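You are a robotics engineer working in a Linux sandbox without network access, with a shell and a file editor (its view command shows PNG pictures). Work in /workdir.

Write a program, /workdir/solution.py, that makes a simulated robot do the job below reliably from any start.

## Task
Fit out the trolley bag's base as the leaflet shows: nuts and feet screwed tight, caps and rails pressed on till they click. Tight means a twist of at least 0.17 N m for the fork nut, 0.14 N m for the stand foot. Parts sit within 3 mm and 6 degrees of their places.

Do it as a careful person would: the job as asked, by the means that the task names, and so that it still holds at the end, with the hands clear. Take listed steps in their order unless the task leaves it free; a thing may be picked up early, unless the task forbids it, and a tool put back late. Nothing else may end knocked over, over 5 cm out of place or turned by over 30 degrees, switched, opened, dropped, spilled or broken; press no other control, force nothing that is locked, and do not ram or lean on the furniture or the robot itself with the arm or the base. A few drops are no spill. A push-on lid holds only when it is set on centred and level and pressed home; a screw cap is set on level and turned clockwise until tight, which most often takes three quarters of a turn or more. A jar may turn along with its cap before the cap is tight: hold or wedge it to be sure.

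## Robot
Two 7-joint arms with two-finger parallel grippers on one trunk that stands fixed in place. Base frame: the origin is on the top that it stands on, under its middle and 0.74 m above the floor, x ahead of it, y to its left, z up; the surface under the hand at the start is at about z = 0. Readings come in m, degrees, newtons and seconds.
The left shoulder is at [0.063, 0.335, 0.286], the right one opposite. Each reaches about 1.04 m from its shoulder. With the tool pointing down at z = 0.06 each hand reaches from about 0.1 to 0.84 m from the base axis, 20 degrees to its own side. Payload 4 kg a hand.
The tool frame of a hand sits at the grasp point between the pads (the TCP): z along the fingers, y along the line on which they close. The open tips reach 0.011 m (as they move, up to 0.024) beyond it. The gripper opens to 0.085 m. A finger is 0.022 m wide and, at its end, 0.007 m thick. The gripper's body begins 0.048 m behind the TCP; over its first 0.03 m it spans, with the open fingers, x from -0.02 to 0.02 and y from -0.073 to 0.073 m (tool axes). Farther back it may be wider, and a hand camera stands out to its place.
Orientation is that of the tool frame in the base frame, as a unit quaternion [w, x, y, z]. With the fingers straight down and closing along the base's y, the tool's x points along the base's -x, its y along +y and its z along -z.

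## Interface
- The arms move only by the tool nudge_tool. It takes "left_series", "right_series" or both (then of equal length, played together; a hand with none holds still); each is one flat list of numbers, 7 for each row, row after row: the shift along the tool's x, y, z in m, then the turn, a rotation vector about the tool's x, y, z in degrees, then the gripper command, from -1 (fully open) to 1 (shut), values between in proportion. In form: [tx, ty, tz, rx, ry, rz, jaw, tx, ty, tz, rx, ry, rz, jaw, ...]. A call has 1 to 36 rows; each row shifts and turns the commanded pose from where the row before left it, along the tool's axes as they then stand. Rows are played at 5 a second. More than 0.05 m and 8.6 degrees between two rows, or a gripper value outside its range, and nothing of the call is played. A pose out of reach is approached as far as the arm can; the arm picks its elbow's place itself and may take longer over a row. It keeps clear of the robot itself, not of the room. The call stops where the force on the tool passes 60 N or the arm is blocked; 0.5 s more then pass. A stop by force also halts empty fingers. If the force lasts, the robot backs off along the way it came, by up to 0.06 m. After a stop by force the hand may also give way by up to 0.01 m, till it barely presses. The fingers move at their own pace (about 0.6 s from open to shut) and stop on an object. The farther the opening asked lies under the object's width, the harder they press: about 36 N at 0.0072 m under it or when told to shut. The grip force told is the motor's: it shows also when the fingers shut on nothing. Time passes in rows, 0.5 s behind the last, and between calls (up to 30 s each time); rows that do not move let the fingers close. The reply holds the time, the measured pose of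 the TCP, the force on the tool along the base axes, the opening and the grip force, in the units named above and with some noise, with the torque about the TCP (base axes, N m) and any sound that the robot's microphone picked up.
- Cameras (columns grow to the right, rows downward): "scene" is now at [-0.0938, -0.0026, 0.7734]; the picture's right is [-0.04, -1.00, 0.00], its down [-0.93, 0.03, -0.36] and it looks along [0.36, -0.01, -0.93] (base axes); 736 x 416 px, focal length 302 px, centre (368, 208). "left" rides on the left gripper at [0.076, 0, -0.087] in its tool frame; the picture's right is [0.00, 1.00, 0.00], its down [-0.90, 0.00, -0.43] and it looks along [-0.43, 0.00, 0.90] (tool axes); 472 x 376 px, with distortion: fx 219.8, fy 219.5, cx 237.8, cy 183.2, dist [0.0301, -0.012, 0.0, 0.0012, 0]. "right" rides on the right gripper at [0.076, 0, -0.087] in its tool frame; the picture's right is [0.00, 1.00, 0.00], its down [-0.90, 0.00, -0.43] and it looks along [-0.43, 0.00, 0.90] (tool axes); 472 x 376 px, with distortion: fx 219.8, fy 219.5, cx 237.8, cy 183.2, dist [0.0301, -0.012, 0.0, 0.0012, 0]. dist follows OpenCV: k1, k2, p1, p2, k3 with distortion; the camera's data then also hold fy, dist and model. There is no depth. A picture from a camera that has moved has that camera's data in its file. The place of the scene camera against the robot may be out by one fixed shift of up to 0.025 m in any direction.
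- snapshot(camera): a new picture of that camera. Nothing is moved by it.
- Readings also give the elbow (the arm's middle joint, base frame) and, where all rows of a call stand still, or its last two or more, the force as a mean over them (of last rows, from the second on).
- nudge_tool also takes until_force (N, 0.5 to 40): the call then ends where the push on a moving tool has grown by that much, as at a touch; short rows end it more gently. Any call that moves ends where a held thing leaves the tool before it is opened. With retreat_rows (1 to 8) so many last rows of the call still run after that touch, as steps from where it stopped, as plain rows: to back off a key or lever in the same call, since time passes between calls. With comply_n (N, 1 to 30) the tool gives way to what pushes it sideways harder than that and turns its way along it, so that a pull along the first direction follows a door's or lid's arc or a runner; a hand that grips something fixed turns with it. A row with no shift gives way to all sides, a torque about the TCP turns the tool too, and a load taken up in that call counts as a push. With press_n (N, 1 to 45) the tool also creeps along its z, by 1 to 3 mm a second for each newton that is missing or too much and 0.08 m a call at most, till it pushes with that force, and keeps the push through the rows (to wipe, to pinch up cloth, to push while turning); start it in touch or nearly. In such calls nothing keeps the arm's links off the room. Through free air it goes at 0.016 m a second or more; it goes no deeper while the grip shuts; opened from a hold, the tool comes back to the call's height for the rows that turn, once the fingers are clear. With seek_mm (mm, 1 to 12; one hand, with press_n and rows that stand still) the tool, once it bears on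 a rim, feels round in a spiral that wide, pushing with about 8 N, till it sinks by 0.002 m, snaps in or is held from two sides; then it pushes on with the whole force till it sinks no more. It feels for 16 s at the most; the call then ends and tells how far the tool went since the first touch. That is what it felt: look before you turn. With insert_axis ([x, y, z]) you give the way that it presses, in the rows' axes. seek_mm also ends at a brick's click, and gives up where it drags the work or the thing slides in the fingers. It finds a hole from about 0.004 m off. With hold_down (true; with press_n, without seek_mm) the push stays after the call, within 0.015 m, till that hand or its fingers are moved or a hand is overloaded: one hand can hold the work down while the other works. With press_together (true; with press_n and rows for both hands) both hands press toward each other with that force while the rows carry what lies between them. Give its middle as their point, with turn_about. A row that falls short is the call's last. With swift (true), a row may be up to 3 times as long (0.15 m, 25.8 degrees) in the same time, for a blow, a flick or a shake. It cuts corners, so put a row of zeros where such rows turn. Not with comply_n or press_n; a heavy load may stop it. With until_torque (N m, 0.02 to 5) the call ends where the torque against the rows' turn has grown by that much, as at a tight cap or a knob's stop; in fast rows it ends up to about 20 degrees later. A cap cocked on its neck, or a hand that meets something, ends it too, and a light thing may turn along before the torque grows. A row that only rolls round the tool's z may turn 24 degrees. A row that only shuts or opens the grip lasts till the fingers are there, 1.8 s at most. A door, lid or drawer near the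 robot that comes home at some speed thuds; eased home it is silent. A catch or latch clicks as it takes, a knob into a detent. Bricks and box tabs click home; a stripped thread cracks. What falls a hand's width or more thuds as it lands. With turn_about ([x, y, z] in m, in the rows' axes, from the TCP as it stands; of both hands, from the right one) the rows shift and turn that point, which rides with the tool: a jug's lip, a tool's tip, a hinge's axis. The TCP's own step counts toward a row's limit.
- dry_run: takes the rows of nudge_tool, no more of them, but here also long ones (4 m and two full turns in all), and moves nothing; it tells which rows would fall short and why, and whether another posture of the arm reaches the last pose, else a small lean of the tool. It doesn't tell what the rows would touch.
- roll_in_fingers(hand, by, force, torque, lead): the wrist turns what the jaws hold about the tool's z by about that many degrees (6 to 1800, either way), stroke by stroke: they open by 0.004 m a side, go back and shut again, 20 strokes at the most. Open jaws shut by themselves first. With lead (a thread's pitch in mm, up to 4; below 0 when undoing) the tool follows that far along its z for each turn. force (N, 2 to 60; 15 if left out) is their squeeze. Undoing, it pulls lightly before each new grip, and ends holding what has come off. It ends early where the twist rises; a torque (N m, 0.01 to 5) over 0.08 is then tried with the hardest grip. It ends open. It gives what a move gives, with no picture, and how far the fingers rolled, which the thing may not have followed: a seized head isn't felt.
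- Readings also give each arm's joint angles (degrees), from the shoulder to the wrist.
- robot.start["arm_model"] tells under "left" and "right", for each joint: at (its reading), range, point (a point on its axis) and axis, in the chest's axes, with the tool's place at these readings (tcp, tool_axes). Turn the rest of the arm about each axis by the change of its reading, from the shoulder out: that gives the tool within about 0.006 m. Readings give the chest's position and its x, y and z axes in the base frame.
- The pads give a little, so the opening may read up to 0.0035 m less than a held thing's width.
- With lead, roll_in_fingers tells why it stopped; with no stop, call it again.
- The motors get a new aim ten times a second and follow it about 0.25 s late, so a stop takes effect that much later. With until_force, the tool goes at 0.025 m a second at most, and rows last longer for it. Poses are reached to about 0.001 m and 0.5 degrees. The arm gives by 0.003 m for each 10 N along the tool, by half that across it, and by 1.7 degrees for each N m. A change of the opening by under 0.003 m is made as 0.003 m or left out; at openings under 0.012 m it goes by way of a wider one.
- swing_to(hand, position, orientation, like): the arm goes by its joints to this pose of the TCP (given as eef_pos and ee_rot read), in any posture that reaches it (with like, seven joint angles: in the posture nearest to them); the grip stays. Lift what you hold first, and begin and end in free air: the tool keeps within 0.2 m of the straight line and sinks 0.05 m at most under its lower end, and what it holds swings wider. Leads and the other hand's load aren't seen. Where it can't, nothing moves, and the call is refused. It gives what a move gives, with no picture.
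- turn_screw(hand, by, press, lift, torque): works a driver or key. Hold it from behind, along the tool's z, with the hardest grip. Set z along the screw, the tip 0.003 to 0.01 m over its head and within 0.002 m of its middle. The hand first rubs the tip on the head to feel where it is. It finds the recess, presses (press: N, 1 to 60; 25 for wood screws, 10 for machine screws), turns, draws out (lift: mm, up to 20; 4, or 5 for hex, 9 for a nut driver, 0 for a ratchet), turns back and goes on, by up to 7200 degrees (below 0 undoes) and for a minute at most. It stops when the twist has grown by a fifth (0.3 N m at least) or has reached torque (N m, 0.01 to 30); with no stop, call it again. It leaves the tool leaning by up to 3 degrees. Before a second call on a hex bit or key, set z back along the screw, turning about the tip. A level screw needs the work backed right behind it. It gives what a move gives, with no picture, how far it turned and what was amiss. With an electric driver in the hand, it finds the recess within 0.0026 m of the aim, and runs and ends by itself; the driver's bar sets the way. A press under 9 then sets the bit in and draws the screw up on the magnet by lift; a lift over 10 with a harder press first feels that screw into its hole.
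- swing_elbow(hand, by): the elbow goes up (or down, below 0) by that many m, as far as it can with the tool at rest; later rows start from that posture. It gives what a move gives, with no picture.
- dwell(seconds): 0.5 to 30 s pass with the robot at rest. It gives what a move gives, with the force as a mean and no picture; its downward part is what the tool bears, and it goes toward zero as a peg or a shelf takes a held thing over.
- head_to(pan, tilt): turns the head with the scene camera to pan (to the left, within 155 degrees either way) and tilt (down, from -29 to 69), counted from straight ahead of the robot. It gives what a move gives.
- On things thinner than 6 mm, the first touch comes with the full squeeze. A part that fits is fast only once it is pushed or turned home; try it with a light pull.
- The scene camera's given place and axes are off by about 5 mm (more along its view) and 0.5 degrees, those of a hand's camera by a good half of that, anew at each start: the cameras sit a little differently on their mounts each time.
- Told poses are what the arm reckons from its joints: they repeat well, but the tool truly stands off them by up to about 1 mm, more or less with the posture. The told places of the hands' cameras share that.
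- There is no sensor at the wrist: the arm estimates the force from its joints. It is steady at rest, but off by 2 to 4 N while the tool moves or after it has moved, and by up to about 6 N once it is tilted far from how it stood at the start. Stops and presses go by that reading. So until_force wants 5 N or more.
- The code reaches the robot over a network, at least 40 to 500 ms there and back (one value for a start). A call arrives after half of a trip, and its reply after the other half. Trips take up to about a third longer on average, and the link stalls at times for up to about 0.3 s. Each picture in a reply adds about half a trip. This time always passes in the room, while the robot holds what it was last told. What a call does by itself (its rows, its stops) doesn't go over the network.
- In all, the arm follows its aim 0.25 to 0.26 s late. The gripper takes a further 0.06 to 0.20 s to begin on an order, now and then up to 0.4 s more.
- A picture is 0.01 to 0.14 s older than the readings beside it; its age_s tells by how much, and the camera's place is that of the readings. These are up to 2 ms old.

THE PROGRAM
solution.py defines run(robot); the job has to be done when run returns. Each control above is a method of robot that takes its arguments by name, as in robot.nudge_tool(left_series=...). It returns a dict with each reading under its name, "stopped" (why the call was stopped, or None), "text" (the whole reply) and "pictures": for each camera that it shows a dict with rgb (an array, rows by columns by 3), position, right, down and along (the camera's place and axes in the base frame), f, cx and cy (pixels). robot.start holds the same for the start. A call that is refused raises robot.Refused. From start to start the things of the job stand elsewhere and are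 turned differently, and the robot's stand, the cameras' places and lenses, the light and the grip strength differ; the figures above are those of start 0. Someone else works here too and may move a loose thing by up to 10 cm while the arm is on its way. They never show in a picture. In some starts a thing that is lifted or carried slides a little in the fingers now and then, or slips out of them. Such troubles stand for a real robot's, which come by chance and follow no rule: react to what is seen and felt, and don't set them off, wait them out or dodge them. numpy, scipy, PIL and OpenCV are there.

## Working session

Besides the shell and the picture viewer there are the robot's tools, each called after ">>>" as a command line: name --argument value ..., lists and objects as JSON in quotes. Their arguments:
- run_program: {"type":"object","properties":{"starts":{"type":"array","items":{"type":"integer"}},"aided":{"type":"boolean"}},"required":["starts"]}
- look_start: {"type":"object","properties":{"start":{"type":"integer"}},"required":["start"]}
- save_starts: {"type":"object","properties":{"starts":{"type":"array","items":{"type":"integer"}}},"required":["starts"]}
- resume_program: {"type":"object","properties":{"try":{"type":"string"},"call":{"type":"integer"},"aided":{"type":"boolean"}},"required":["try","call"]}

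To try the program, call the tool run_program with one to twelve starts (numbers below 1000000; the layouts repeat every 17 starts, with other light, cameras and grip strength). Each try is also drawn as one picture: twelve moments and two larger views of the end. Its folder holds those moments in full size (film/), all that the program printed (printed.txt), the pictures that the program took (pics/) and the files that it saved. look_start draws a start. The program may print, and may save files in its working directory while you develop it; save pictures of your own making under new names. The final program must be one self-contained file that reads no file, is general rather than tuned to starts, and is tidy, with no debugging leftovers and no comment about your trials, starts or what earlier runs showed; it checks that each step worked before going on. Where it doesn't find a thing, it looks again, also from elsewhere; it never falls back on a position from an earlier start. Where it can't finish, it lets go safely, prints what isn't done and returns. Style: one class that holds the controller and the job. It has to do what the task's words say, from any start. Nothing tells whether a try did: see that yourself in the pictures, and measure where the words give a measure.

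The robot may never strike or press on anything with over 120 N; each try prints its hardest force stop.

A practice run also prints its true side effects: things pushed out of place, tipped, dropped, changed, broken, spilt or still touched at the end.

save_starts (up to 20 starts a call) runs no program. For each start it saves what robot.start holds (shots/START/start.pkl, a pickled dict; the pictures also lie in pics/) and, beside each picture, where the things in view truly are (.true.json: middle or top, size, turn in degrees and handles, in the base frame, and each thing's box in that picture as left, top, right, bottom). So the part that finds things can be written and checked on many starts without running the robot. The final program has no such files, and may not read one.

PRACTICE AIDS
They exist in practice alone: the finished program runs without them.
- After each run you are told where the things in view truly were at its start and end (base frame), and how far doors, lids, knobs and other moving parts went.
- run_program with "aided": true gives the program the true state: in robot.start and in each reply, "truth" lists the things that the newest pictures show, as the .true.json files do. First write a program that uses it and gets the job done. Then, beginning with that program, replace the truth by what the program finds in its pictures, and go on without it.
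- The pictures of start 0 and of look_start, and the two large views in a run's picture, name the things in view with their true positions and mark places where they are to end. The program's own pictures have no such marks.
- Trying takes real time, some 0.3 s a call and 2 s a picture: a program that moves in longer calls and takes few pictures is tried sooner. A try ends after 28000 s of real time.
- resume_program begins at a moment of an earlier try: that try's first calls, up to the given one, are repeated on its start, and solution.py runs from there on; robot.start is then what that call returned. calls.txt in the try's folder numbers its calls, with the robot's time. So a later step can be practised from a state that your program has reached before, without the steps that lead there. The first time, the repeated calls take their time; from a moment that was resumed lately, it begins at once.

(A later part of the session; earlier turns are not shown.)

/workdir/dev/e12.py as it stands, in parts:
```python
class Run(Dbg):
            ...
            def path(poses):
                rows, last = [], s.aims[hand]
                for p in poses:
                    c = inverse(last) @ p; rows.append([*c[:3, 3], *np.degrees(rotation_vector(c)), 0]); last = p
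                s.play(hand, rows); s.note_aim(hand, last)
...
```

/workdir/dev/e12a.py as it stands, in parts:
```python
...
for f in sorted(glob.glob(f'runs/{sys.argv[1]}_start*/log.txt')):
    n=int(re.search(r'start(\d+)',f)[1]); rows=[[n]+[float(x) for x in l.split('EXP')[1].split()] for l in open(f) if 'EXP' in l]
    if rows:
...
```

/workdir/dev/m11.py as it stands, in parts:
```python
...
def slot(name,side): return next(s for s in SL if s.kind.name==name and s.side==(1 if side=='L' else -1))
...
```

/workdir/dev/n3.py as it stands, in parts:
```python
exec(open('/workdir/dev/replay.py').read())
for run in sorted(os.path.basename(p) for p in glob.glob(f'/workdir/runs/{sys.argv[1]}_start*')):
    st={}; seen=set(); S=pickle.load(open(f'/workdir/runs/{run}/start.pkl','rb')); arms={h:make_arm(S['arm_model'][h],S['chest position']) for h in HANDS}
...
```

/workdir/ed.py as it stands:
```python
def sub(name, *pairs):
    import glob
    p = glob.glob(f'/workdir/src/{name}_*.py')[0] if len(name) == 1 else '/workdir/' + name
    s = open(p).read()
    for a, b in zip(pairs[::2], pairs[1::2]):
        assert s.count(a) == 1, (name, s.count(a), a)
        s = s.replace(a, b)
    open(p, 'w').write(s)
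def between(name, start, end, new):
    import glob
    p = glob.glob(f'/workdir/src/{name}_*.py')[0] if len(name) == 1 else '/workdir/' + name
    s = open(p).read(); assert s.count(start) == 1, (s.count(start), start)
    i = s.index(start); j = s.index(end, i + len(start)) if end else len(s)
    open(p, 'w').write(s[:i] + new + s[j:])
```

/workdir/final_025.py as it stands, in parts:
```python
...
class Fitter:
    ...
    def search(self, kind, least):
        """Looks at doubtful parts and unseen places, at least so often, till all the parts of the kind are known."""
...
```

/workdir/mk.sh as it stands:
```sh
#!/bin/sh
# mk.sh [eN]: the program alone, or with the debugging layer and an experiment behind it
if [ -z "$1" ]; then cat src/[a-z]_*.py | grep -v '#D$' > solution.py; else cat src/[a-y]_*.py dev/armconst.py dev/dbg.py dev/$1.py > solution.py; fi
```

View /workdir/runs/025_start107/film.png

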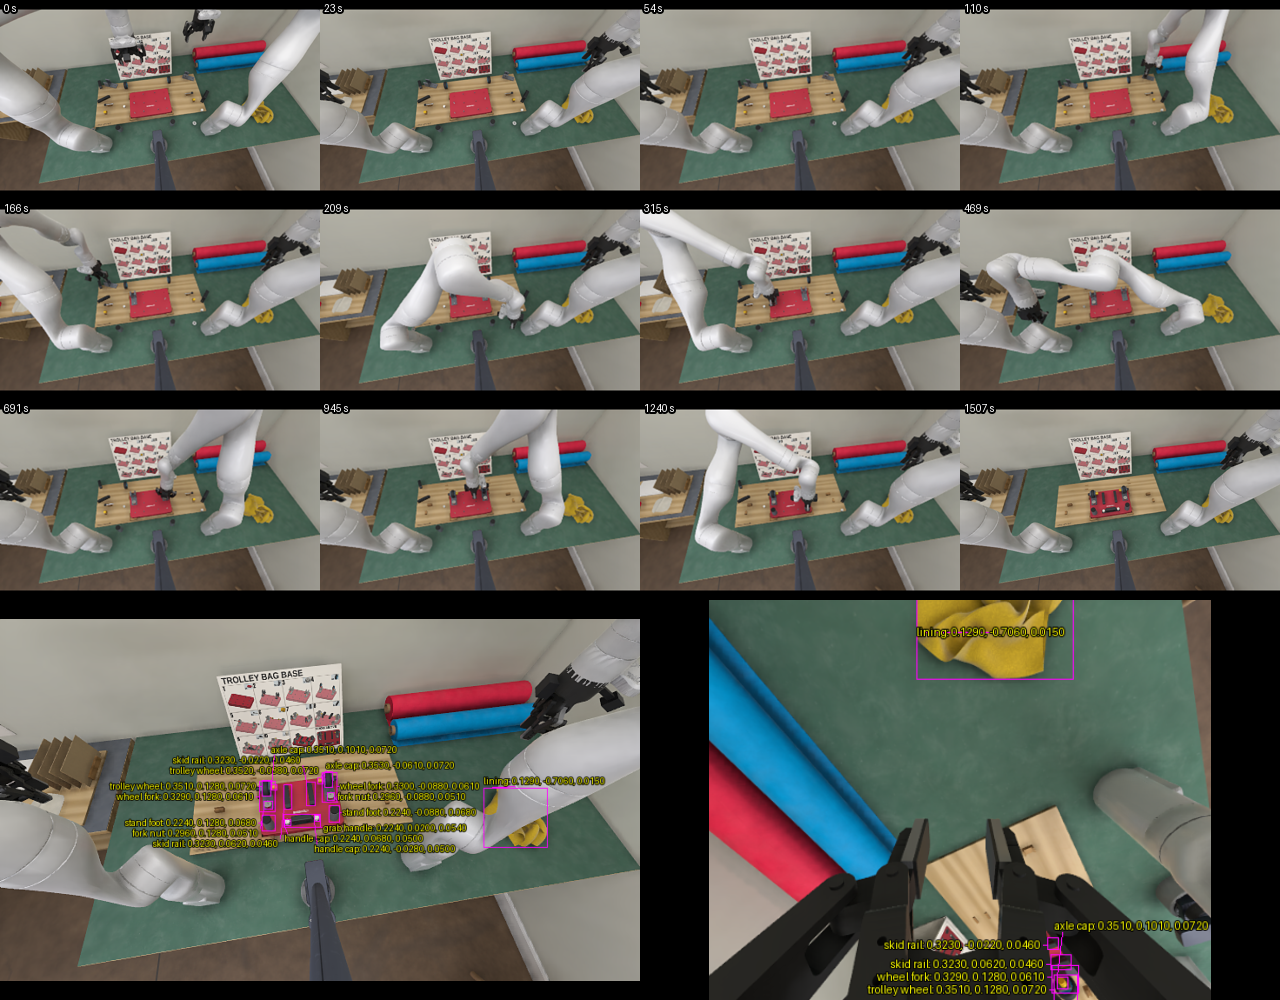

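```bash
cd /workdir && awk '{print $4}' runs/025_start103/calls.txt | sort | uniq -c; awk 'NF>4' runs/025_start103/calls.txt | head; ls runs/025_start103/pics | wc -l; ls runs/025_start103/pics | tail -6; cat runs/025_start103/pics/$(ls runs/025_start103/pics | grep json | tail -1) | head -c 900
```

```text
    634 nudge_tool
     10 roll_in_fingers
    162 snapshot
     64 swing_to
330
911_right.json
911_right.png
914_right.json
914_right.png
920_right.json
920_right.png
{"position": [0.2271, -0.0547, 0.214], "right": [1.0, -0.0038, -0.0083], "down": [0.0, -0.9071, 0.4209], "along": [-0.0091, -0.4209, -0.9071], "f": 219.8, "cx": 237.8, "cy": 183.2, "fy": 219.5, "dist": [0.0301, -0.012, 0.0, 0.0012, 0], "model": "radial", "age_s": 0.024}
```

```bash
cd /workdir && cat > dev/endview.py <<'EOF'
"""endview.py RUN: for each try, its latest hand picture that shows both axles, cropped to the pan."""
import sys, glob, json, re
import numpy as np, cv2
sys.path.insert(0, '.')
import importlib.util
spec = importlib.util.spec_from_file_location('S', 'final_025.py'); S = importlib.util.module_from_spec(spec); spec.loader.exec_module(S)
tiles = []
for folder in sorted(glob.glob(f'runs/{sys.argv[1]}_start*')):
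    start = int(re.search(r'start(\d+)', folder).group(1))
    film = sorted(glob.glob(folder + '/film/*.png'))[-1]
    im = cv2.imread(film)
    b, g, r = im.astype(float).transpose(2, 0, 1)
    mask = ((r > 1.8 * g) & (b > 0.85 * g)).astype(np.uint8)
    mask[:int(0.38 * len(mask))] = 0
    mask = cv2.morphologyEx(mask, cv2.MORPH_CLOSE, np.ones((9, 9), np.uint8))
    n, lab, st, cen = cv2.connectedComponentsWithStats(mask)
    k = 1 + st[1:, 4].argmax()
    x, y = cen[k].astype(int)
    crop = cv2.resize(im[y - 52:y + 44, x - 64:x + 64], (384, 288), interpolation=cv2.INTER_CUBIC)
    cv2.putText(crop, str(start), (4, 20), 0, 0.7, (255, 255, 255), 2)
    tiles.append(crop)
while len(tiles) % 4: tiles.append(0 * tiles[0])
cv2.imwrite('v/end.png', np.vstack([np.hstack(tiles[i:i + 4]) for i in range(0, len(tiles), 4)]))
EOF
python3 dev/endview.py 025 && python3 -c "
from PIL import Image; print(Image.open('runs/025_start107/film/11_1507s.png').size)"
```

```text
(640, 400)
```

View /workdir/v/end.png

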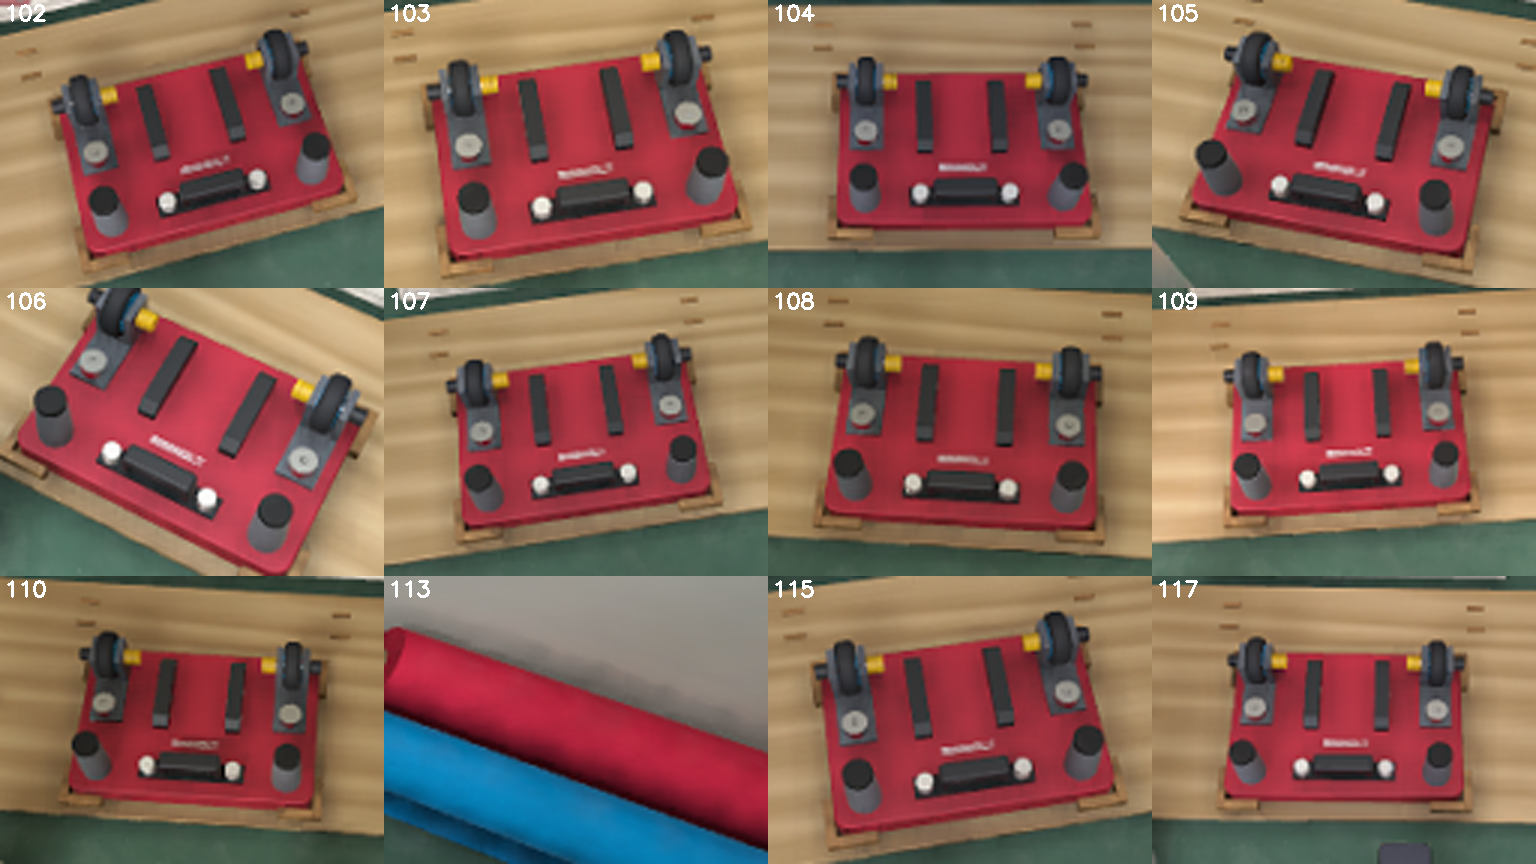

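```bash
cd /workdir && python3 -c "
import glob,cv2
im=cv2.imread(sorted(glob.glob('runs/025_start113/film/*.png'))[-1]); cv2.imwrite('v/a.png', cv2.resize(im,None,fx=2,fy=2,interpolation=cv2.INTER_CUBIC))"; cat src/z_run.py; grep -n "def run" -A28 src/j_fit.py; cat dev/full.py | head -40
```

```text
def run(robot):
    Fitter(robot).run()
348:    def run(self):
349-        troubles = {}
350-        try:
351-            self.survey()
352-            while slot := self.next_slot():
353-                if self.bumps >= MAX_BUMPS:
354-                    raise Stuck("the arms keep meeting something that the cameras don't show")
355-                slot.tries += 1
356-                try:
357-                    self.attempt(slot)
358-                except (Stuck, ValueError, cv2.error) as trouble:
359-                    self.log("trouble", trouble if isinstance(trouble, Stuck) else "Error " + traceback.format_exc())  #D
360-                    troubles[slot] = trouble
361-                    self.make_safe()
362-        except Stuck as trouble:
363-            print("Stopped:", trouble)
364-        for hand in HANDS:
365-            with contextlib.suppress(Stuck):
366-                self.park(hand)
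367-        for slot in self.slots:
368-            if not slot.done:
369-                side = "" if slot.kind.count == 1 else " on the left" if slot.side > 0 else " on the right"
370-                print(f"Not done: the {slot.kind.name}{side}; {troubles.get(slot, 'it is not fast in its place')}.")
371-        if all(slot.done for slot in self.slots):
372-            print("All parts are fitted.")
373-
class Run(Dbg):
    def next_slot(s):
        if os.path.exists('/workdir/stop') or s.state['time_s'] > LIMIT: return None
        for x in s.slots:
            if x.tries >= TRIES: x.tries = 99
        return super().next_slot()
LIMIT, TRIES = 3000, 14
def run(robot):
    f = Run(robot); import builtins; P = builtins.print; globals()['print'] = lambda *a, **k: P(*a, **{'file': f.out, **k})
    guarded(f, f.run); P(''.join('+' if x.done else '-' for x in f.slots), round(f.state['time_s']))
```

View /workdir/v/a.png

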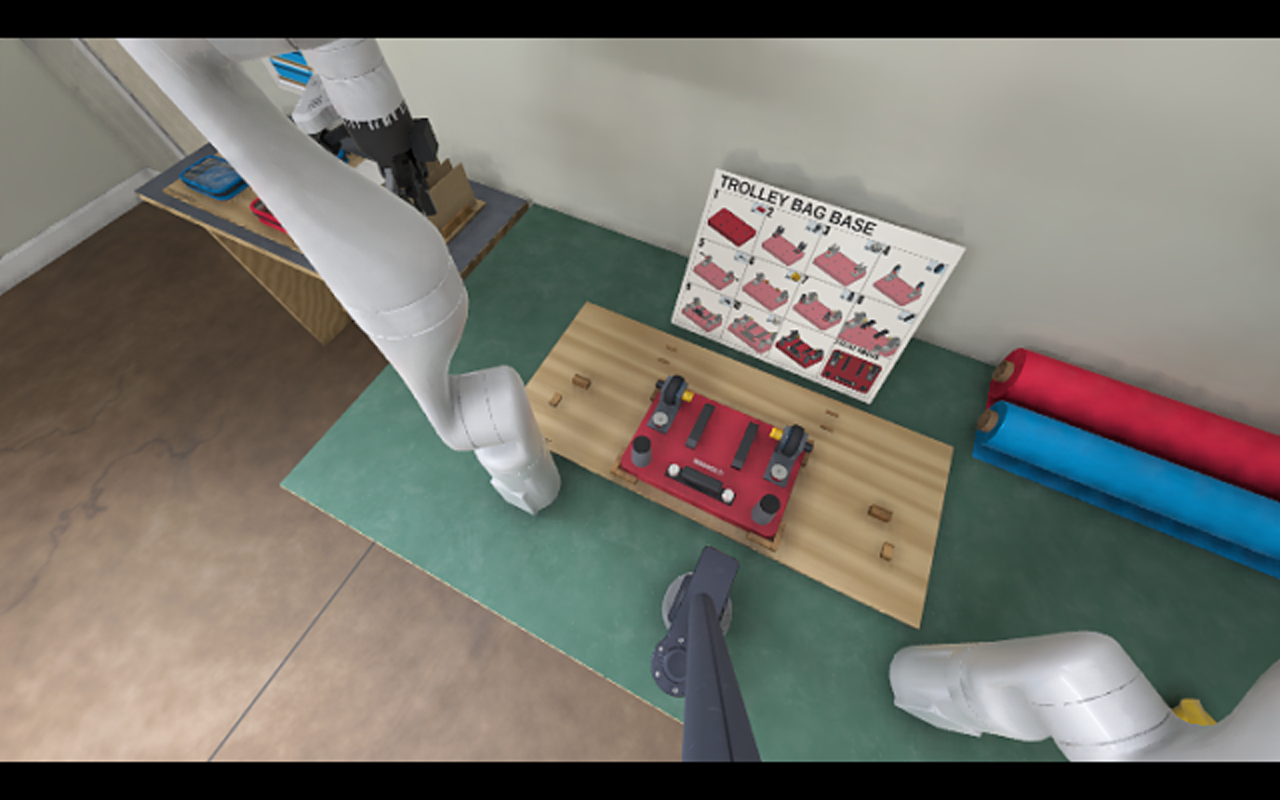

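```bash
cd /workdir && python3 - <<'EOF'
from ed import *
sub('j', '''                    troubles[slot] = trouble
''', '''                    print(f"Setback at the {slot.kind.name}: {trouble}.")
                    troubles[slot] = trouble
''')
EOF
./mk.sh && diff final_025.py solution.py; python3 -m py_compile solution.py && cp solution.py final_026.py && md5sum solution.py
```

```text
2139a2140
>                     print(f"Setback at the {slot.kind.name}: {trouble}.")
470eb99c898c1918ac38e5d339981f3e  solution.py
```

>>> run_program --starts '[111,112,114,116,118,204,205,208,209,211,215,217]' --aided false

```text
start 111: the program ran to its end; ended at 1656 s after 607 calls; force stops 0; side effects: none; picture: runs/026_start111/film.png
truly, at the start (base frame, m): grab handle middle [0.408, -0.375, 0.024], turned 132.0 degrees; wheel fork middle [0.437, 0.255, 0.033], turned -90.0 degrees; trolley wheel middle [0.455, 0.185, 0.037], turned -27.0 degrees; axle pin middle [0.32, 0.308, 0.027], turned -180.0 degrees; wheel fork middle [0.439, -0.231, 0.033], turned 36.0 degrees; trolley wheel middle [0.455, -0.145, 0.037], turned -28.0 degrees; axle pin middle [0.321, -0.267, 0.027], turned 0.0 degrees; fork nut middle [0.236, 0.208, 0.017], turned 138.0 degrees; axle cap middle [0.267, 0.33, 0.026], turned 180.0 degrees; skid rail middle [0.393, 0.384, 0.018], turned 71.0 degrees; stand foot middle [0.181, 0.215, 0.04], turned -113.0 degrees; handle cap middle [0.133, 0.188, 0.007], turned -9.0 degrees; fork nut middle [0.125, -0.248, 0.008], turned 93.0 degrees; axle cap middle [0.267, -0.29, 0.026], turned 0.0 degrees; skid rail middle [0.398, 0.312, 0.018], turned 84.0 degrees; stand foot middle [0.125, -0.14, 0.031], turned 39.0 degrees
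truly, at the end (base frame, m): grab handle middle [0.224, 0.02, 0.054], turned -90.0 degrees; wheel fork middle [0.328, -0.087, 0.061], turned -90.0 degrees; trolley wheel middle [0.352, 0.129, 0.072], turned 179.0 degrees; axle pin middle [0.352, -0.089, 0.072], turned 0.0 degrees; wheel fork middle [0.329, 0.128, 0.061], turned -90.0 degrees; trolley wheel middle [0.352, -0.086, 0.072], turned 180.0 degrees; fork nut middle [0.295, 0.128, 0.051], turned 122.0 degrees; axle cap middle [0.352, -0.059, 0.072], turned -180.0 degrees; skid rail middle [0.323, -0.022, 0.046], turned 90.0 degrees; stand foot middle [0.224, -0.088, 0.068], turned 178.0 degrees; handle cap middle [0.223, 0.068, 0.05], turned -98.0 degrees; fork nut middle [0.296, -0.088, 0.051], turned 82.0 degrees; axle cap middle [0.351, 0.101, 0.072], turned 180.0 degrees; skid rail middle [0.322, 0.062, 0.046], turned 90.0 degrees; stand foot middle [0.223, 0.128, 0.068], turned 43.0 degrees; handle cap middle [0.224, -0.028, 0.05], turned 35.0 degrees
Setback at the axle pin: the axle pin doesn't go into its place.
All parts are fitted.

start 112: the program ran to its end; ended at 1731 s after 633 calls; force stops 0; side effects: none; picture: runs/026_start112/film.png
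truly, at the start (base frame, m): grab handle middle [0.469, -0.377, 0.024], turned 102.0 degrees; wheel fork middle [0.309, 0.242, 0.033], turned -92.0 degrees; trolley wheel middle [0.455, 0.185, 0.037], turned -8.0 degrees; axle pin middle [0.32, 0.308, 0.027], turned -180.0 degrees; wheel fork middle [0.437, -0.215, 0.033], turned -90.0 degrees; trolley wheel middle [0.455, -0.145, 0.037], turned -8.0 degrees; axle pin middle [0.321, -0.267, 0.027], turned 0.0 degrees; fork nut middle [0.291, 0.387, 0.017], turned -120.0 degrees; axle cap middle [0.267, 0.33, 0.026], turned 180.0 degrees; skid rail middle [0.351, 0.406, 0.017], turned -165.0 degrees; stand foot middle [0.189, 0.358, 0.04], turned 163.0 degrees; handle cap middle [0.158, 0.285, 0.008], turned -60.0 degrees; fork nut middle [0.205, -0.342, 0.017], turned 118.0 degrees; axle cap middle [0.267, -0.29, 0.026], turned 0.0 degrees; skid rail middle [0.421, 0.318, 0.018], turned 92.0 degrees; stand foot middle [0.265, -0.237, 0.04], turned 26.0 degrees
truly, at the end (base frame, m): grab handle middle [0.224, 0.021, 0.054], turned 90.0 degrees; wheel fork middle [0.329, -0.088, 0.061], turned -90.0 degrees; trolley wheel middle [0.351, -0.088, 0.072], turned 0.0 degrees; wheel fork middle [0.329, 0.128, 0.061], turned -90.0 degrees; trolley wheel middle [0.352, 0.127, 0.072], turned 0.0 degrees; fork nut middle [0.296, -0.088, 0.051], turned 102.0 degrees; axle cap middle [0.351, -0.061, 0.072], turned 180.0 degrees; skid rail middle [0.323, -0.022, 0.046], turned 90.0 degrees; stand foot middle [0.224, -0.088, 0.068], turned -120.0 degrees; handle cap middle [0.224, -0.028, 0.05], turned -95.0 degrees; fork nut middle [0.297, 0.128, 0.051], turned -163.0 degrees; axle cap middle [0.352, 0.1, 0.072],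 turned 180.0 degrees; skid rail middle [0.323, 0.062, 0.046], turned 90.0 degrees; stand foot middle [0.225, 0.128, 0.068], turned 49.0 degrees; handle cap middle [0.224, 0.068, 0.05], turned 113.0 degrees; lining middle [0.129, -0.706, 0.015], its own corners [[0.091, -0.736, 0.001], [0.041, -0.669, 0.001], [0.092, -0.667, 0.028], [0.211, -0.781, 0.001]], 31% lying open
Setback at the grab handle: the right hand finds no clear way.
All parts are fitted.

start 114: the program ran to its end; ended at 1725 s after 674 calls; force stops 0; side effects: none; picture: runs/026_start114/film.png
truly, at the start (base frame, m): grab handle middle [0.382, -0.22, 0.026], turned 4.0 degrees; wheel fork middle [0.387, 0.305, 0.033], turned -90.0 degrees; trolley wheel middle [0.405, 0.235, 0.037], turned -40.0 degrees; axle pin middle [0.27, 0.358, 0.027], turned -180.0 degrees; wheel fork middle [0.329, -0.342, 0.029], turned -69.0 degrees; trolley wheel middle [0.405, -0.095, 0.037], turned -40.0 degrees; axle pin middle [0.27, -0.218, 0.027], turned 0.0 degrees; fork nut middle [0.017, 0.41, 0.008], turned -50.0 degrees; axle cap middle [0.217, 0.38, 0.026], turned 180.0 degrees; skid rail middle [0.458, 0.449, 0.017], turned -105.0 degrees; stand foot middle [0.206, 0.436, 0.04], turned -147.0 degrees; handle cap middle [0.235, 0.297, 0.016], turned 65.0 degrees; fork nut middle [0.097, -0.203, 0.008], turned 59.0 degrees; axle cap middle [0.217, -0.24, 0.026], turned 0.0 degrees; skid rail middle [0.39, 0.365, 0.018], turned -90.0 degrees; stand foot middle [0.148, -0.136, 0.04], turned -57.0 degrees
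truly, at the end (base frame, m): grab handle middle [0.174, 0.068, 0.054], turned -90.0 degrees; wheel fork middle [0.279, -0.039, 0.061], turned -90.0 degrees; trolley wheel middle [0.302, -0.039, 0.072], turned -180.0 degrees; axle pin middle [0.302, -0.041, 0.072], turned -180.0 degrees; wheel fork middle [0.279, 0.177, 0.061], turned -90.0 degrees; trolley wheel middle [0.302, 0.178, 0.072], turned 0.0 degrees; fork nut middle [0.246, -0.039, 0.051], turned -179.0 degrees; axle cap middle [0.302, -0.011, 0.072], turned -180.0 degrees; skid rail middle [0.273, 0.027, 0.046], turned -90.0 degrees; stand foot middle [0.174, -0.039, 0.068], turned 143.0 degrees; handle cap middle [0.174, 0.117, 0.05], turned 23.0 degrees; fork nut middle [0.246, 0.177, 0.051], turned 90.0 degrees; axle cap middle [0.302, 0.149, 0.072], turned -180.0 degrees; skid rail middle [0.273, 0.111, 0.046], turned -90.0 degrees; stand foot middle [0.174, 0.177, 0.068], turned -11.0 degrees; handle cap middle [0.174, 0.021, 0.05], turned 26.0 degrees
Setback at the axle pin: the axle pin doesn't go into its place.
All parts are fitted.

start 116: the program ran to its end; ended at 1683 s after 540 calls; force stops 0; side effects: none; picture: runs/026_start116/film.png
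truly, at the start (base frame, m): grab handle middle [0.393, -0.115, 0.026], turned -59.0 degrees; wheel fork middle [0.437, 0.455, 0.033], turned -90.0 degrees; trolley wheel middle [0.455, 0.385, 0.037], turned -46.0 degrees; axle pin middle [0.32, 0.508, 0.027], turned -180.0 degrees; wheel fork middle [0.484, -0.044, 0.033], turned -163.0 degrees; trolley wheel middle [0.455, 0.055, 0.037], turned -46.0 degrees; axle pin middle [0.32, -0.067, 0.027], turned 0.0 degrees; fork nut middle [0.258, 0.574, 0.017], turned -92.0 degrees; axle cap middle [0.267, 0.53, 0.026], turned 180.0 degrees; skid rail middle [0.435, 0.599, 0.018], turned 101.0 degrees; stand foot middle [0.238, 0.446, 0.04], turned -50.0 degrees; fork nut middle [0.117, -0.098, 0.008], turned -173.0 degrees; axle cap middle [0.267, -0.09, 0.026], turned 0.0 degrees; skid rail middle [0.44, 0.515, 0.018], turned -90.0 degrees; stand foot middle [0.272, 0.008, 0.04], turned 66.0 degrees; handle cap middle [0.186, -0.144, 0.016], turned 79.0 degrees
truly, at the end (base frame, m): grab handle middle [0.224, 0.22, 0.054], turned 90.0 degrees; wheel fork middle [0.329, 0.328, 0.061], turned -90.0 degrees; trolley wheel middle [0.352, 0.329, 0.072], turned -180.0 degrees; axle pin middle [0.352, 0.111, 0.072], turned 0.0 degrees; wheel fork middle [0.329, 0.113, 0.061], turned -90.0 degrees; trolley wheel middle [0.352, 0.113, 0.072], turned 180.0 degrees; axle pin middle [0.352, 0.33, 0.072], turned -180.0 degrees; fork nut middle [0.296, 0.112, 0.051], turned 159.0 degrees; axle cap middle [0.352, 0.14, 0.072], turned 0.0 degrees; skid rail middle [0.323, 0.178, 0.046], turned 90.0 degrees; stand foot middle [0.224, 0.112, 0.068], turned -63.0 degrees; handle cap middle [0.224, 0.172, 0.05], turned -100.0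 degrees; fork nut middle [0.296, 0.328, 0.051], turned -54.0 degrees; axle cap middle [0.352, 0.301, 0.072], turned -180.0 degrees; skid rail middle [0.323, 0.262, 0.046], turned 90.0 degrees; stand foot middle [0.224, 0.328, 0.068], turned 58.0 degrees
All parts are fitted.

start 118: the program ran to its end; ended at 6744 s after 2264 calls; force stops 0; side effects: none; picture: runs/026_start118/film.png
truly, at the start (base frame, m): grab handle middle [0.391, -0.334, 0.024], turned -97.0 degrees; wheel fork middle [0.451, 0.343, 0.033], turned 176.0 degrees; trolley wheel middle [0.405, 0.235, 0.037], turned -24.0 degrees; axle pin middle [0.27, 0.358, 0.027], turned -180.0 degrees; wheel fork middle [0.33, -0.169, 0.033], turned -14.0 degrees; trolley wheel middle [0.405, -0.095, 0.037], turned -24.0 degrees; axle pin middle [0.271, -0.217, 0.027], turned 0.0 degrees; axle cap middle [0.217, 0.38, 0.026], turned 180.0 degrees; skid rail middle [0.39, 0.415, 0.018], turned -90.0 degrees; stand foot middle [0.2, 0.327, 0.04], turned 93.0 degrees; handle cap middle [0.114, 0.246, 0.008], turned 79.0 degrees; fork nut middle [0.108, -0.264, 0.012], turned 89.0 degrees; axle cap middle [0.217, -0.24, 0.026], turned 0.0 degrees; skid rail middle [0.308, 0.344, 0.018], turned -177.0 degrees; stand foot middle [0.14, -0.123, 0.04], turned -169.0 degrees; handle cap middle [0.063, -0.256, 0.007], turned -52.0 degrees
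truly, at the end (base frame, m): grab handle middle [0.407, -0.228, 0.026], turned -6.0 degrees; wheel fork middle [0.388, 0.026, 0.066], turned -72.0 degrees; trolley wheel middle [0.438, 0.224, 0.069], turned 179.0 degrees; axle pin middle [0.413, 0.03, 0.074], turned -164.0 degrees; wheel fork middle [0.413, 0.227, 0.061], turned -96.0 degrees; trolley wheel middle [0.412, 0.033, 0.074], turned -177.0 degrees; axle pin middle [0.438, 0.226, 0.07], turned -5.0 degrees; fork nut middle [0.38, 0.23, 0.056], turned 129.0 degrees; axle cap middle [0.435, 0.197, 0.07], turned 175.0 degrees; skid rail middle [0.348, 0.127, 0.055], turned 83.0 degrees; stand foot middle [0.155, 0.335, 0.04], turned 95.0 degrees; handle cap middle [0.073, 0.248, 0.008], turned 92.0 degrees; fork nut middle [0.101, -0.299, 0.012], turned 93.0 degrees; axle cap middle [0.186, -0.038, 0.018], turned -58.0 degrees; skid rail middle [0.398, 0.162, 0.048], turned -97.0 degrees; stand foot middle [0.308, -0.095, 0.025], turned -118.0 degrees
the pan isn't where it was.
Setback at the skid rail: the pan isn't where it was.
Setback at the skid rail: the pan isn't where it was.
Setback at the skid rail: the pan isn't where it was.
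Setback at the skid rail: the pan isn't where it was.
Setback at the skid rail: the pan isn't where it was.
Setback at the skid rail: the pan isn't where it was.
Setback at the skid rail: the pan isn't where it was.
Setback at the skid rail: the pan isn't where it was.
Setback at the skid rail: the pan isn't where it was.
Setback at the skid rail: the pan isn't where it was.
Setback at the skid rail: the pan isn't where it was.
Setback at the skid rail: the pan isn't where it was.
Setback at the skid rail: the pan isn't where it was.
Setback at the skid rail: the pan isn't where it was.
Setback at the skid rail: the pan isn't where it was.
Setback at the skid rail: the pan isn't where it was.
Setback at the skid rail: the pan isn't where it was.
Setback at the skid rail: the pan isn't where it was.
Setback at the skid rail: the pan isn't where it was.
Setback at the skid rail: the pan isn't where it was.
Setback at the skid rail: the pan isn't where it was.
Setback at the skid rail: the pan isn't where it was.
Setback at the skid rail: the pan isn't where it was.
Setback at the grab handle: the pan isn't where it was.
Setback at the grab handle: the pan isn't where it was.
Setback at the grab handle: the pan isn't where it was.
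Setback at the grab handle: the pan isn't where it was.
Setback at the grab handle: the grab handle doesn't go into its place.
Setback at the grab handle: the grab handle doesn't go into its place.
Setback at the grab handle: the pan isn't where it was.
Setback at the grab handle: the pan isn't where it was.
Setback at the grab handle: the pan isn't where it was.
Setback at the grab handle: the pan isn't where it was.
Setback at the grab handle: the pan isn't where it was.
Not done: the fork nut on the right; no fork nut is to be found.
Not done: the axle cap on the right; the pan isn't where it was.
Not done: the stand foot on the left; the pan isn't where it was.
Not done: the stand foot on the right; the pan isn't where it was.
Not done: the skid rail on the left; the pan isn't where it was.
Not done: the skid rail on the right; the pan isn't where it was.
Not done: the grab handle; the pan isn't where it was.
Not done: the handle cap on the left; it is not fast in its place.
Not done: the handle cap on the right; it is not fast in its place.

start 204: the program ran to its end; ended at 1620 s after 520 calls; force stops 0; side effects: none; picture: runs/026_start204/film.png
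truly, at the start (base frame, m): grab handle middle [0.442, -0.302, 0.026], turned 163.0 degrees; wheel fork middle [0.461, 0.282, 0.033], turned 100.0 degrees; trolley wheel middle [0.455, 0.085, 0.037], turned -29.0 degrees; axle pin middle [0.32, 0.208, 0.027], turned -180.0 degrees; wheel fork middle [0.341, -0.495, 0.024], turned -87.0 degrees; trolley wheel middle [0.455, -0.245, 0.037], turned -29.0 degrees; axle pin middle [0.321, -0.367, 0.027], turned 0.0 degrees; fork nut middle [0.061, 0.093, 0.008], turned 124.0 degrees; axle cap middle [0.267, 0.23, 0.026], turned 180.0 degrees; skid rail middle [0.392, 0.21, 0.018], turned 79.0 degrees; stand foot middle [0.06, 0.215, 0.031], turned -76.0 degrees; handle cap middle [0.187, 0.1, 0.016], turned 127.0 degrees; axle cap middle [0.267, -0.39, 0.026], turned 0.0 degrees; skid rail middle [0.349, 0.311, 0.016], turned -23.0 degrees; stand foot middle [0.235, -0.288, 0.04], turned -95.0 degrees; handle cap middle [0.227, -0.356, 0.016], turned -14.0 degrees
truly, at the end (base frame, m): grab handle middle [0.224, -0.081, 0.054], turned -90.0 degrees; wheel fork middle [0.328, -0.188, 0.061], turned -90.0 degrees; trolley wheel middle [0.351, 0.027, 0.072], turned 180.0 degrees; axle pin middle [0.351, 0.029, 0.072], turned 179.0 degrees; wheel fork middle [0.329, 0.027, 0.061], turned -91.0 degrees; trolley wheel middle [0.352, -0.189, 0.072], turned 180.0 degrees; axle pin middle [0.352, -0.19, 0.072], turned 0.0 degrees; fork nut middle [0.295, -0.188, 0.051], turned 104.0 degrees; axle cap middle [0.351, -0.001, 0.072], turned 179.0 degrees; skid rail middle [0.323, -0.038, 0.046], turned 90.0 degrees; stand foot middle [0.223, -0.188, 0.068], turned -93.0 degrees; handle cap middle [0.224, -0.032, 0.05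], turned 141.0 degrees; fork nut middle [0.296, 0.028, 0.051], turned -31.0 degrees; axle cap middle [0.351, -0.161, 0.072], turned -180.0 degrees; skid rail middle [0.323, -0.122, 0.046], turned -90.0 degrees; stand foot middle [0.224, 0.028, 0.068], turned -142.0 degrees
All parts are fitted.

start 205: the program ran to its end; ended at 1880 s after 640 calls; force stops 1, the hardest at 64 N; side effects: none; picture: runs/026_start205/film.png
truly, at the start (base frame, m): grab handle middle [0.385, -0.428, 0.026], turned -84.0 degrees; wheel fork middle [0.437, 0.155, 0.033], turned -90.0 degrees; trolley wheel middle [0.455, 0.085, 0.037], turned 8.0 degrees; axle pin middle [0.32, 0.208, 0.027], turned -180.0 degrees; wheel fork middle [0.471, -0.445, 0.033], turned 89.0 degrees; trolley wheel middle [0.455, -0.245, 0.037], turned 7.0 degrees; axle pin middle [0.321, -0.367, 0.027], turned 0.0 degrees; fork nut middle [0.127, 0.207, 0.008], turned 142.0 degrees; axle cap middle [0.267, 0.23, 0.026], turned 180.0 degrees; skid rail middle [0.374, 0.308, 0.016], turned 123.0 degrees; stand foot middle [0.241, 0.093, 0.04], turned 6.0 degrees; handle cap middle [0.279, 0.147, 0.016], turned 79.0 degrees; fork nut middle [0.224, -0.417, 0.017], turned -34.0 degrees; axle cap middle [0.267, -0.39, 0.026], turned 0.0 degrees; skid rail middle [0.361, 0.194, 0.018], turned 175.0 degrees; stand foot middle [0.071, -0.208, 0.031], turned -136.0 degrees
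truly, at the end (base frame, m): grab handle middle [0.223, -0.065, 0.054], turned -90.0 degrees; wheel fork middle [0.328, 0.042, 0.061], turned -90.0 degrees; trolley wheel middle [0.351, 0.042, 0.072], turned -180.0 degrees; axle pin middle [0.351, -0.176, 0.072], turned 0.0 degrees; wheel fork middle [0.328, -0.174, 0.061], turned -90.0 degrees; trolley wheel middle [0.351, -0.174, 0.072], turned -180.0 degrees; axle pin middle [0.351, 0.044, 0.072], turned -180.0 degrees; fork nut middle [0.296, 0.042, 0.051], turned 122.0 degrees; axle cap middle [0.351, -0.147, 0.072], turned 0.0 degrees; skid rail middle [0.322, -0.108, 0.046], turned 90.0 degrees; stand foot middle [0.224, 0.042, 0.068], turned 5.0 degrees; handle cap middle [0.223, -0.018, 0.05], turned 61.0 degrees; fork nut middle [0.295, -0.174, 0.051], turned -6.0 degrees; axle cap middle [0.351, 0.014, 0.072], turned 0.0 degrees; skid rail middle [0.322, -0.024, 0.046], turned 90.0 degrees; stand foot middle [0.223, -0.174, 0.068], turned -119.0 degrees
Setback at the axle pin: the axle pin doesn't go into its place.
Setback at the axle pin: the pan isn't where it was.
All parts are fitted.

start 208: the program ran to its end; ended at 1735 s after 659 calls; force stops 0; side effects: none; picture: runs/026_start208/film.png
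truly, at the start (base frame, m): grab handle middle [0.324, -0.228, 0.023], turned 19.0 degrees; wheel fork middle [0.357, 0.437, 0.033], turned 83.0 degrees; trolley wheel middle [0.405, 0.335, 0.037], turned -48.0 degrees; axle pin middle [0.27, 0.458, 0.027], turned -180.0 degrees; wheel fork middle [0.436, -0.134, 0.033], turned 0.0 degrees; trolley wheel middle [0.405, 0.005, 0.037], turned -48.0 degrees; axle pin middle [0.27, -0.118, 0.027], turned 0.0 degrees; fork nut middle [0.013, 0.405, 0.008], turned 176.0 degrees; skid rail middle [0.444, 0.536, 0.018], turned 176.0 degrees; fork nut middle [0.006, -0.12, 0.008], turned -143.0 degrees; axle cap middle [0.217, -0.14, 0.026], turned 0.0 degrees; skid rail middle [0.385, 0.547, 0.018], turned -16.0 degrees; stand foot middle [0.208, -0.089, 0.04], turned 95.0 degrees; handle cap middle [0.055, -0.139, 0.007], turned -97.0 degrees; trolley leaflet middle [0.57, 0.133, 0.133], turned -90.0 degrees; trolley pan middle [0.24, 0.17, 0.034], turned -90.0 degrees
truly, at the end (base frame, m): grab handle middle [0.174, 0.166, 0.054], turned 90.0 degrees; wheel fork middle [0.278, 0.057, 0.061], turned -90.0 degrees; trolley wheel middle [0.301, 0.273, 0.072], turned 0.0 degrees; wheel fork middle [0.278, 0.274, 0.061], turned -90.0 degrees; trolley wheel middle [0.301, 0.056, 0.072], turned -180.0 degrees; axle pin middle [0.301, 0.055, 0.072], turned 0.0 degrees; fork nut middle [0.246, 0.057, 0.051], turned 61.0 degrees; axle cap middle [0.301, 0.085, 0.072], turned -180.0 degrees; skid rail middle [0.273, 0.123, 0.046], turned 90.0 degrees; stand foot middle [0.174, 0.058, 0.068], turned 113.0 degrees; handle cap middle [0.174, 0.214, 0.05], turned -176.0 degrees; fork nut middle [0.246, 0.273, 0.051], turned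 -13.0 degrees; axle cap middle [0.301, 0.246, 0.072], turned -180.0 degrees; skid rail middle [0.273, 0.207, 0.046], turned -90.0 degrees; stand foot middle [0.174, 0.274, 0.068], turned 147.0 degrees; handle cap middle [0.174, 0.118, 0.05], turned -52.0 degrees
Setback at the axle pin: the axle pin doesn't go into its place.
Setback at the skid rail: no skid rail can be taken.
All parts are fitted.

start 209: the program ran to its end; ended at 2064 s after 651 calls; force stops 0; side effects: none; picture: runs/026_start209/film.png
truly, at the start (base frame, m): grab handle middle [0.287, -0.386, 0.023], turned -41.0 degrees; wheel fork middle [0.492, 0.301, 0.033], turned -23.0 degrees; trolley wheel middle [0.455, 0.185, 0.037], turned -86.0 degrees; axle pin middle [0.32, 0.308, 0.027], turned -180.0 degrees; wheel fork middle [0.469, -0.306, 0.033], turned -28.0 degrees; trolley wheel middle [0.455, -0.145, 0.037], turned -86.0 degrees; axle pin middle [0.32, -0.268, 0.027], turned 0.0 degrees; axle cap middle [0.267, 0.33, 0.026], turned 180.0 degrees; skid rail middle [0.512, 0.389, 0.016], turned 108.0 degrees; stand foot middle [0.137, 0.233, 0.031], turned 18.0 degrees; handle cap middle [0.292, 0.203, 0.016], turned 89.0 degrees; fork nut middle [0.102, -0.25, 0.008], turned -90.0 degrees; axle cap middle [0.267, -0.29, 0.026], turned 0.0 degrees; skid rail middle [0.375, 0.35, 0.018], turned -158.0 degrees; stand foot middle [0.123, -0.106, 0.031], turned -24.0 degrees; handle cap middle [0.183, -0.327, 0.016], turned -161.0 degrees
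truly, at the end (base frame, m): grab handle middle [0.225, 0.02, 0.054], turned 90.0 degrees; wheel fork middle [0.33, -0.088, 0.061], turned -90.0 degrees; trolley wheel middle [0.353, -0.089, 0.072], turned 0.0 degrees; axle pin middle [0.353, -0.09, 0.072], turned 0.0 degrees; wheel fork middle [0.33, 0.128, 0.061], turned -90.0 degrees; trolley wheel middle [0.353, 0.129, 0.072], turned 0.0 degrees; fork nut middle [0.297, -0.088, 0.051], turned 105.0 degrees; axle cap middle [0.353, -0.061, 0.072], turned 0.0 degrees; skid rail middle [0.324, -0.022, 0.046], turned 90.0 degrees; stand foot middle [0.225, 0.128, 0.068], turned 35.0 degrees; handle cap middle [0.225, 0.068, 0.05], turned 120.0 degrees; fork nut middle [0.297, 0.128, 0.051], turned -116.0 degrees; axle cap middle [0.353, 0.1, 0.072], turned 0.0 degrees; skid rail middle [0.324, 0.062, 0.046], turned 90.0 degrees; stand foot middle [0.225, -0.088, 0.068], turned -8.0 degrees; handle cap middle [0.225, -0.028, 0.05], turned -67.0 degrees
Setback at the fork nut: the fork nut slipped out of the fingers.
Setback at the wheel: no wheel can be taken.
All parts are fitted.

start 211: the program ran to its end; ended at 1745 s after 530 calls; force stops 0; side effects: none; picture: runs/026_start211/film.png
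truly, at the start (base frame, m): grab handle middle [0.432, -0.244, 0.026], turned -19.0 degrees; wheel fork middle [0.437, 0.255, 0.033], turned -90.0 degrees; trolley wheel middle [0.455, 0.185, 0.037], turned -38.0 degrees; axle pin middle [0.32, 0.308, 0.027], turned -180.0 degrees; wheel fork middle [0.315, -0.437, 0.024], turned 72.0 degrees; trolley wheel middle [0.455, -0.145, 0.037], turned -38.0 degrees; axle pin middle [0.321, -0.267, 0.027], turned 0.0 degrees; fork nut middle [0.225, 0.357, 0.017], turned -96.0 degrees; axle cap middle [0.267, 0.33, 0.026], turned 180.0 degrees; skid rail middle [0.393, 0.397, 0.018], turned 5.0 degrees; stand foot middle [0.051, 0.198, 0.031], turned 36.0 degrees; handle cap middle [0.185, 0.316, 0.016], turned -166.0 degrees; fork nut middle [0.186, -0.431, 0.008], turned 24.0 degrees; axle cap middle [0.267, -0.29, 0.026], turned 0.0 degrees; skid rail middle [0.309, 0.403, 0.017], turned 162.0 degrees; stand foot middle [0.114, -0.125, 0.031], turned 143.0 degrees
truly, at the end (base frame, m): grab handle middle [0.224, 0.019, 0.054], turned -90.0 degrees; wheel fork middle [0.329, -0.089, 0.061], turned -90.0 degrees; trolley wheel middle [0.351, 0.127, 0.072], turned -180.0 degrees; axle pin middle [0.352, -0.091, 0.072], turned 0.0 degrees; wheel fork middle [0.329, 0.127, 0.061], turned -90.0 degrees; trolley wheel middle [0.352, -0.089, 0.072], turned 0.0 degrees; fork nut middle [0.296, 0.127, 0.051], turned -179.0 degrees; axle cap middle [0.352, -0.062, 0.072], turned 0.0 degrees; skid rail middle [0.323, 0.061, 0.046], turned 90.0 degrees; stand foot middle [0.224, 0.127, 0.068], turned 40.0 degrees; handle cap middle [0.224, 0.067, 0.05], turned 175.0 degrees; fork nut middle [0.296, -0.089, 0.051], turned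 60.0 degrees; axle cap middle [0.351, 0.099, 0.072], turned 0.0 degrees; skid rail middle [0.323, -0.023, 0.046], turned 90.0 degrees; stand foot middle [0.224, -0.089, 0.068], turned 162.0 degrees; handle cap middle [0.224, -0.029, 0.05], turned 171.0 degrees
All parts are fitted.

start 215: the program ran to its end; ended at 1897 s after 602 calls; force stops 0; side effects: none; picture: runs/026_start215/film.png
truly, at the start (base frame, m): grab handle middle [0.437, -0.24, 0.026], turned -146.0 degrees; wheel fork middle [0.33, 0.469, 0.03], turned 165.0 degrees; trolley wheel middle [0.405, 0.235, 0.037], turned -93.0 degrees; axle pin middle [0.27, 0.358, 0.027], turned -180.0 degrees; wheel fork middle [0.317, -0.321, 0.031], turned -75.0 degrees; trolley wheel middle [0.405, -0.095, 0.037], turned -93.0 degrees; axle pin middle [0.271, -0.217, 0.027], turned 0.0 degrees; axle cap middle [0.217, 0.38, 0.026], turned 180.0 degrees; skid rail middle [0.435, 0.448, 0.018], turned -122.0 degrees; stand foot middle [-0.001, 0.425, 0.031], turned -12.0 degrees; handle cap middle [0.222, 0.234, 0.016], turned -133.0 degrees; fork nut middle [0.162, -0.384, 0.008], turned 26.0 degrees; axle cap middle [0.217, -0.24, 0.026], turned 0.0 degrees; skid rail middle [0.454, 0.369, 0.018], turned 109.0 degrees; stand foot middle [0.02, -0.127, 0.031], turned -178.0 degrees; handle cap middle [0.177, -0.283, 0.016], turned 25.0 degrees
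truly, at the end (base frame, m): grab handle middle [0.175, 0.07, 0.054], turned -90.0 degrees; wheel fork middle [0.28, -0.038, 0.061], turned -90.0 degrees; trolley wheel middle [0.303, -0.038, 0.072], turned -180.0 degrees; axle pin middle [0.303, -0.039, 0.072], turned -180.0 degrees; wheel fork middle [0.279, 0.179, 0.061], turned -90.0 degrees; trolley wheel middle [0.302, 0.178, 0.072], turned 180.0 degrees; axle pin middle [0.302, 0.18, 0.072], turned 0.0 degrees; fork nut middle [0.246, 0.178, 0.051], turned -14.0 degrees; axle cap middle [0.303, -0.01, 0.072], turned -180.0 degrees; skid rail middle [0.273, 0.112, 0.046], turned -89.0 degrees; stand foot middle [0.174, 0.178, 0.068], turned -119.0 degrees; handle cap middle [0.174, 0.118, 0.05], turned -150.0 degrees; fork nut middle [0.247, -0.038, 0.051], turned 68.0 degrees; axle cap middle [0.302, 0.151, 0.072], turned -180.0 degrees; skid rail middle [0.274, 0.028, 0.046], turned 90.0 degrees; stand foot middle [0.175, -0.038, 0.068], turned -121.0 degrees
Setback at the grab handle: no grab handle can be taken.
All parts are fitted.

start 217: the program ran to its end; ended at 1520 s after 563 calls; force stops 0; side effects: none; picture: runs/026_start217/film.png
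truly, at the start (base frame, m): grab handle middle [0.412, -0.335, 0.026], turned 23.0 degrees; wheel fork middle [0.404, 0.164, 0.033], turned -98.0 degrees; trolley wheel middle [0.455, 0.085, 0.037], turned 5.0 degrees; axle pin middle [0.32, 0.208, 0.027], turned -180.0 degrees; wheel fork middle [0.407, -0.482, 0.03], turned -44.0 degrees; trolley wheel middle [0.455, -0.245, 0.037], turned 5.0 degrees; axle pin middle [0.32, -0.368, 0.027], turned 0.0 degrees; fork nut middle [0.238, 0.152, 0.017], turned 88.0 degrees; axle cap middle [0.267, 0.23, 0.026], turned 180.0 degrees; skid rail middle [0.342, 0.324, 0.009], turned -82.0 degrees; stand foot middle [0.084, 0.082, 0.031], turned 105.0 degrees; handle cap middle [0.217, 0.285, 0.016], turned -10.0 degrees; fork nut middle [0.225, -0.407, 0.017], turned 26.0 degrees; axle cap middle [0.267, -0.39, 0.026], turned 0.0 degrees; skid rail middle [0.44, 0.215, 0.018], turned -90.0 degrees; stand foot middle [0.271, -0.287, 0.04], turned 153.0 degrees
truly, at the end (base frame, m): grab handle middle [0.225, -0.08, 0.054], turned 90.0 degrees; wheel fork middle [0.33, 0.028, 0.061], turned -90.0 degrees; trolley wheel middle [0.352, 0.028, 0.072], turned -180.0 degrees; axle pin middle [0.352, 0.029, 0.072], turned -180.0 degrees; wheel fork middle [0.33, -0.188, 0.061], turned -90.0 degrees; trolley wheel middle [0.353, -0.187, 0.072], turned -180.0 degrees; axle pin middle [0.353, -0.189, 0.072], turned 0.0 degrees; fork nut middle [0.296, 0.028, 0.051], turned 97.0 degrees; axle cap middle [0.352, 0.0, 0.072], turned -180.0 degrees; skid rail middle [0.324, -0.122, 0.046], turned -90.0 degrees; stand foot middle [0.225, -0.188, 0.068], turned 90.0 degrees; handle cap middle [0.224, -0.032, 0.05], turned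 -25.0 degrees; fork nut middle [0.297, -0.188, 0.051], turned 38.0 degrees; axle cap middle [0.352, -0.16, 0.072], turned -180.0 degrees; skid rail middle [0.323, -0.038, 0.046], turned -90.0 degrees; stand foot middle [0.224, 0.028, 0.068], turned 103.0 degrees
All parts are fitted.
```

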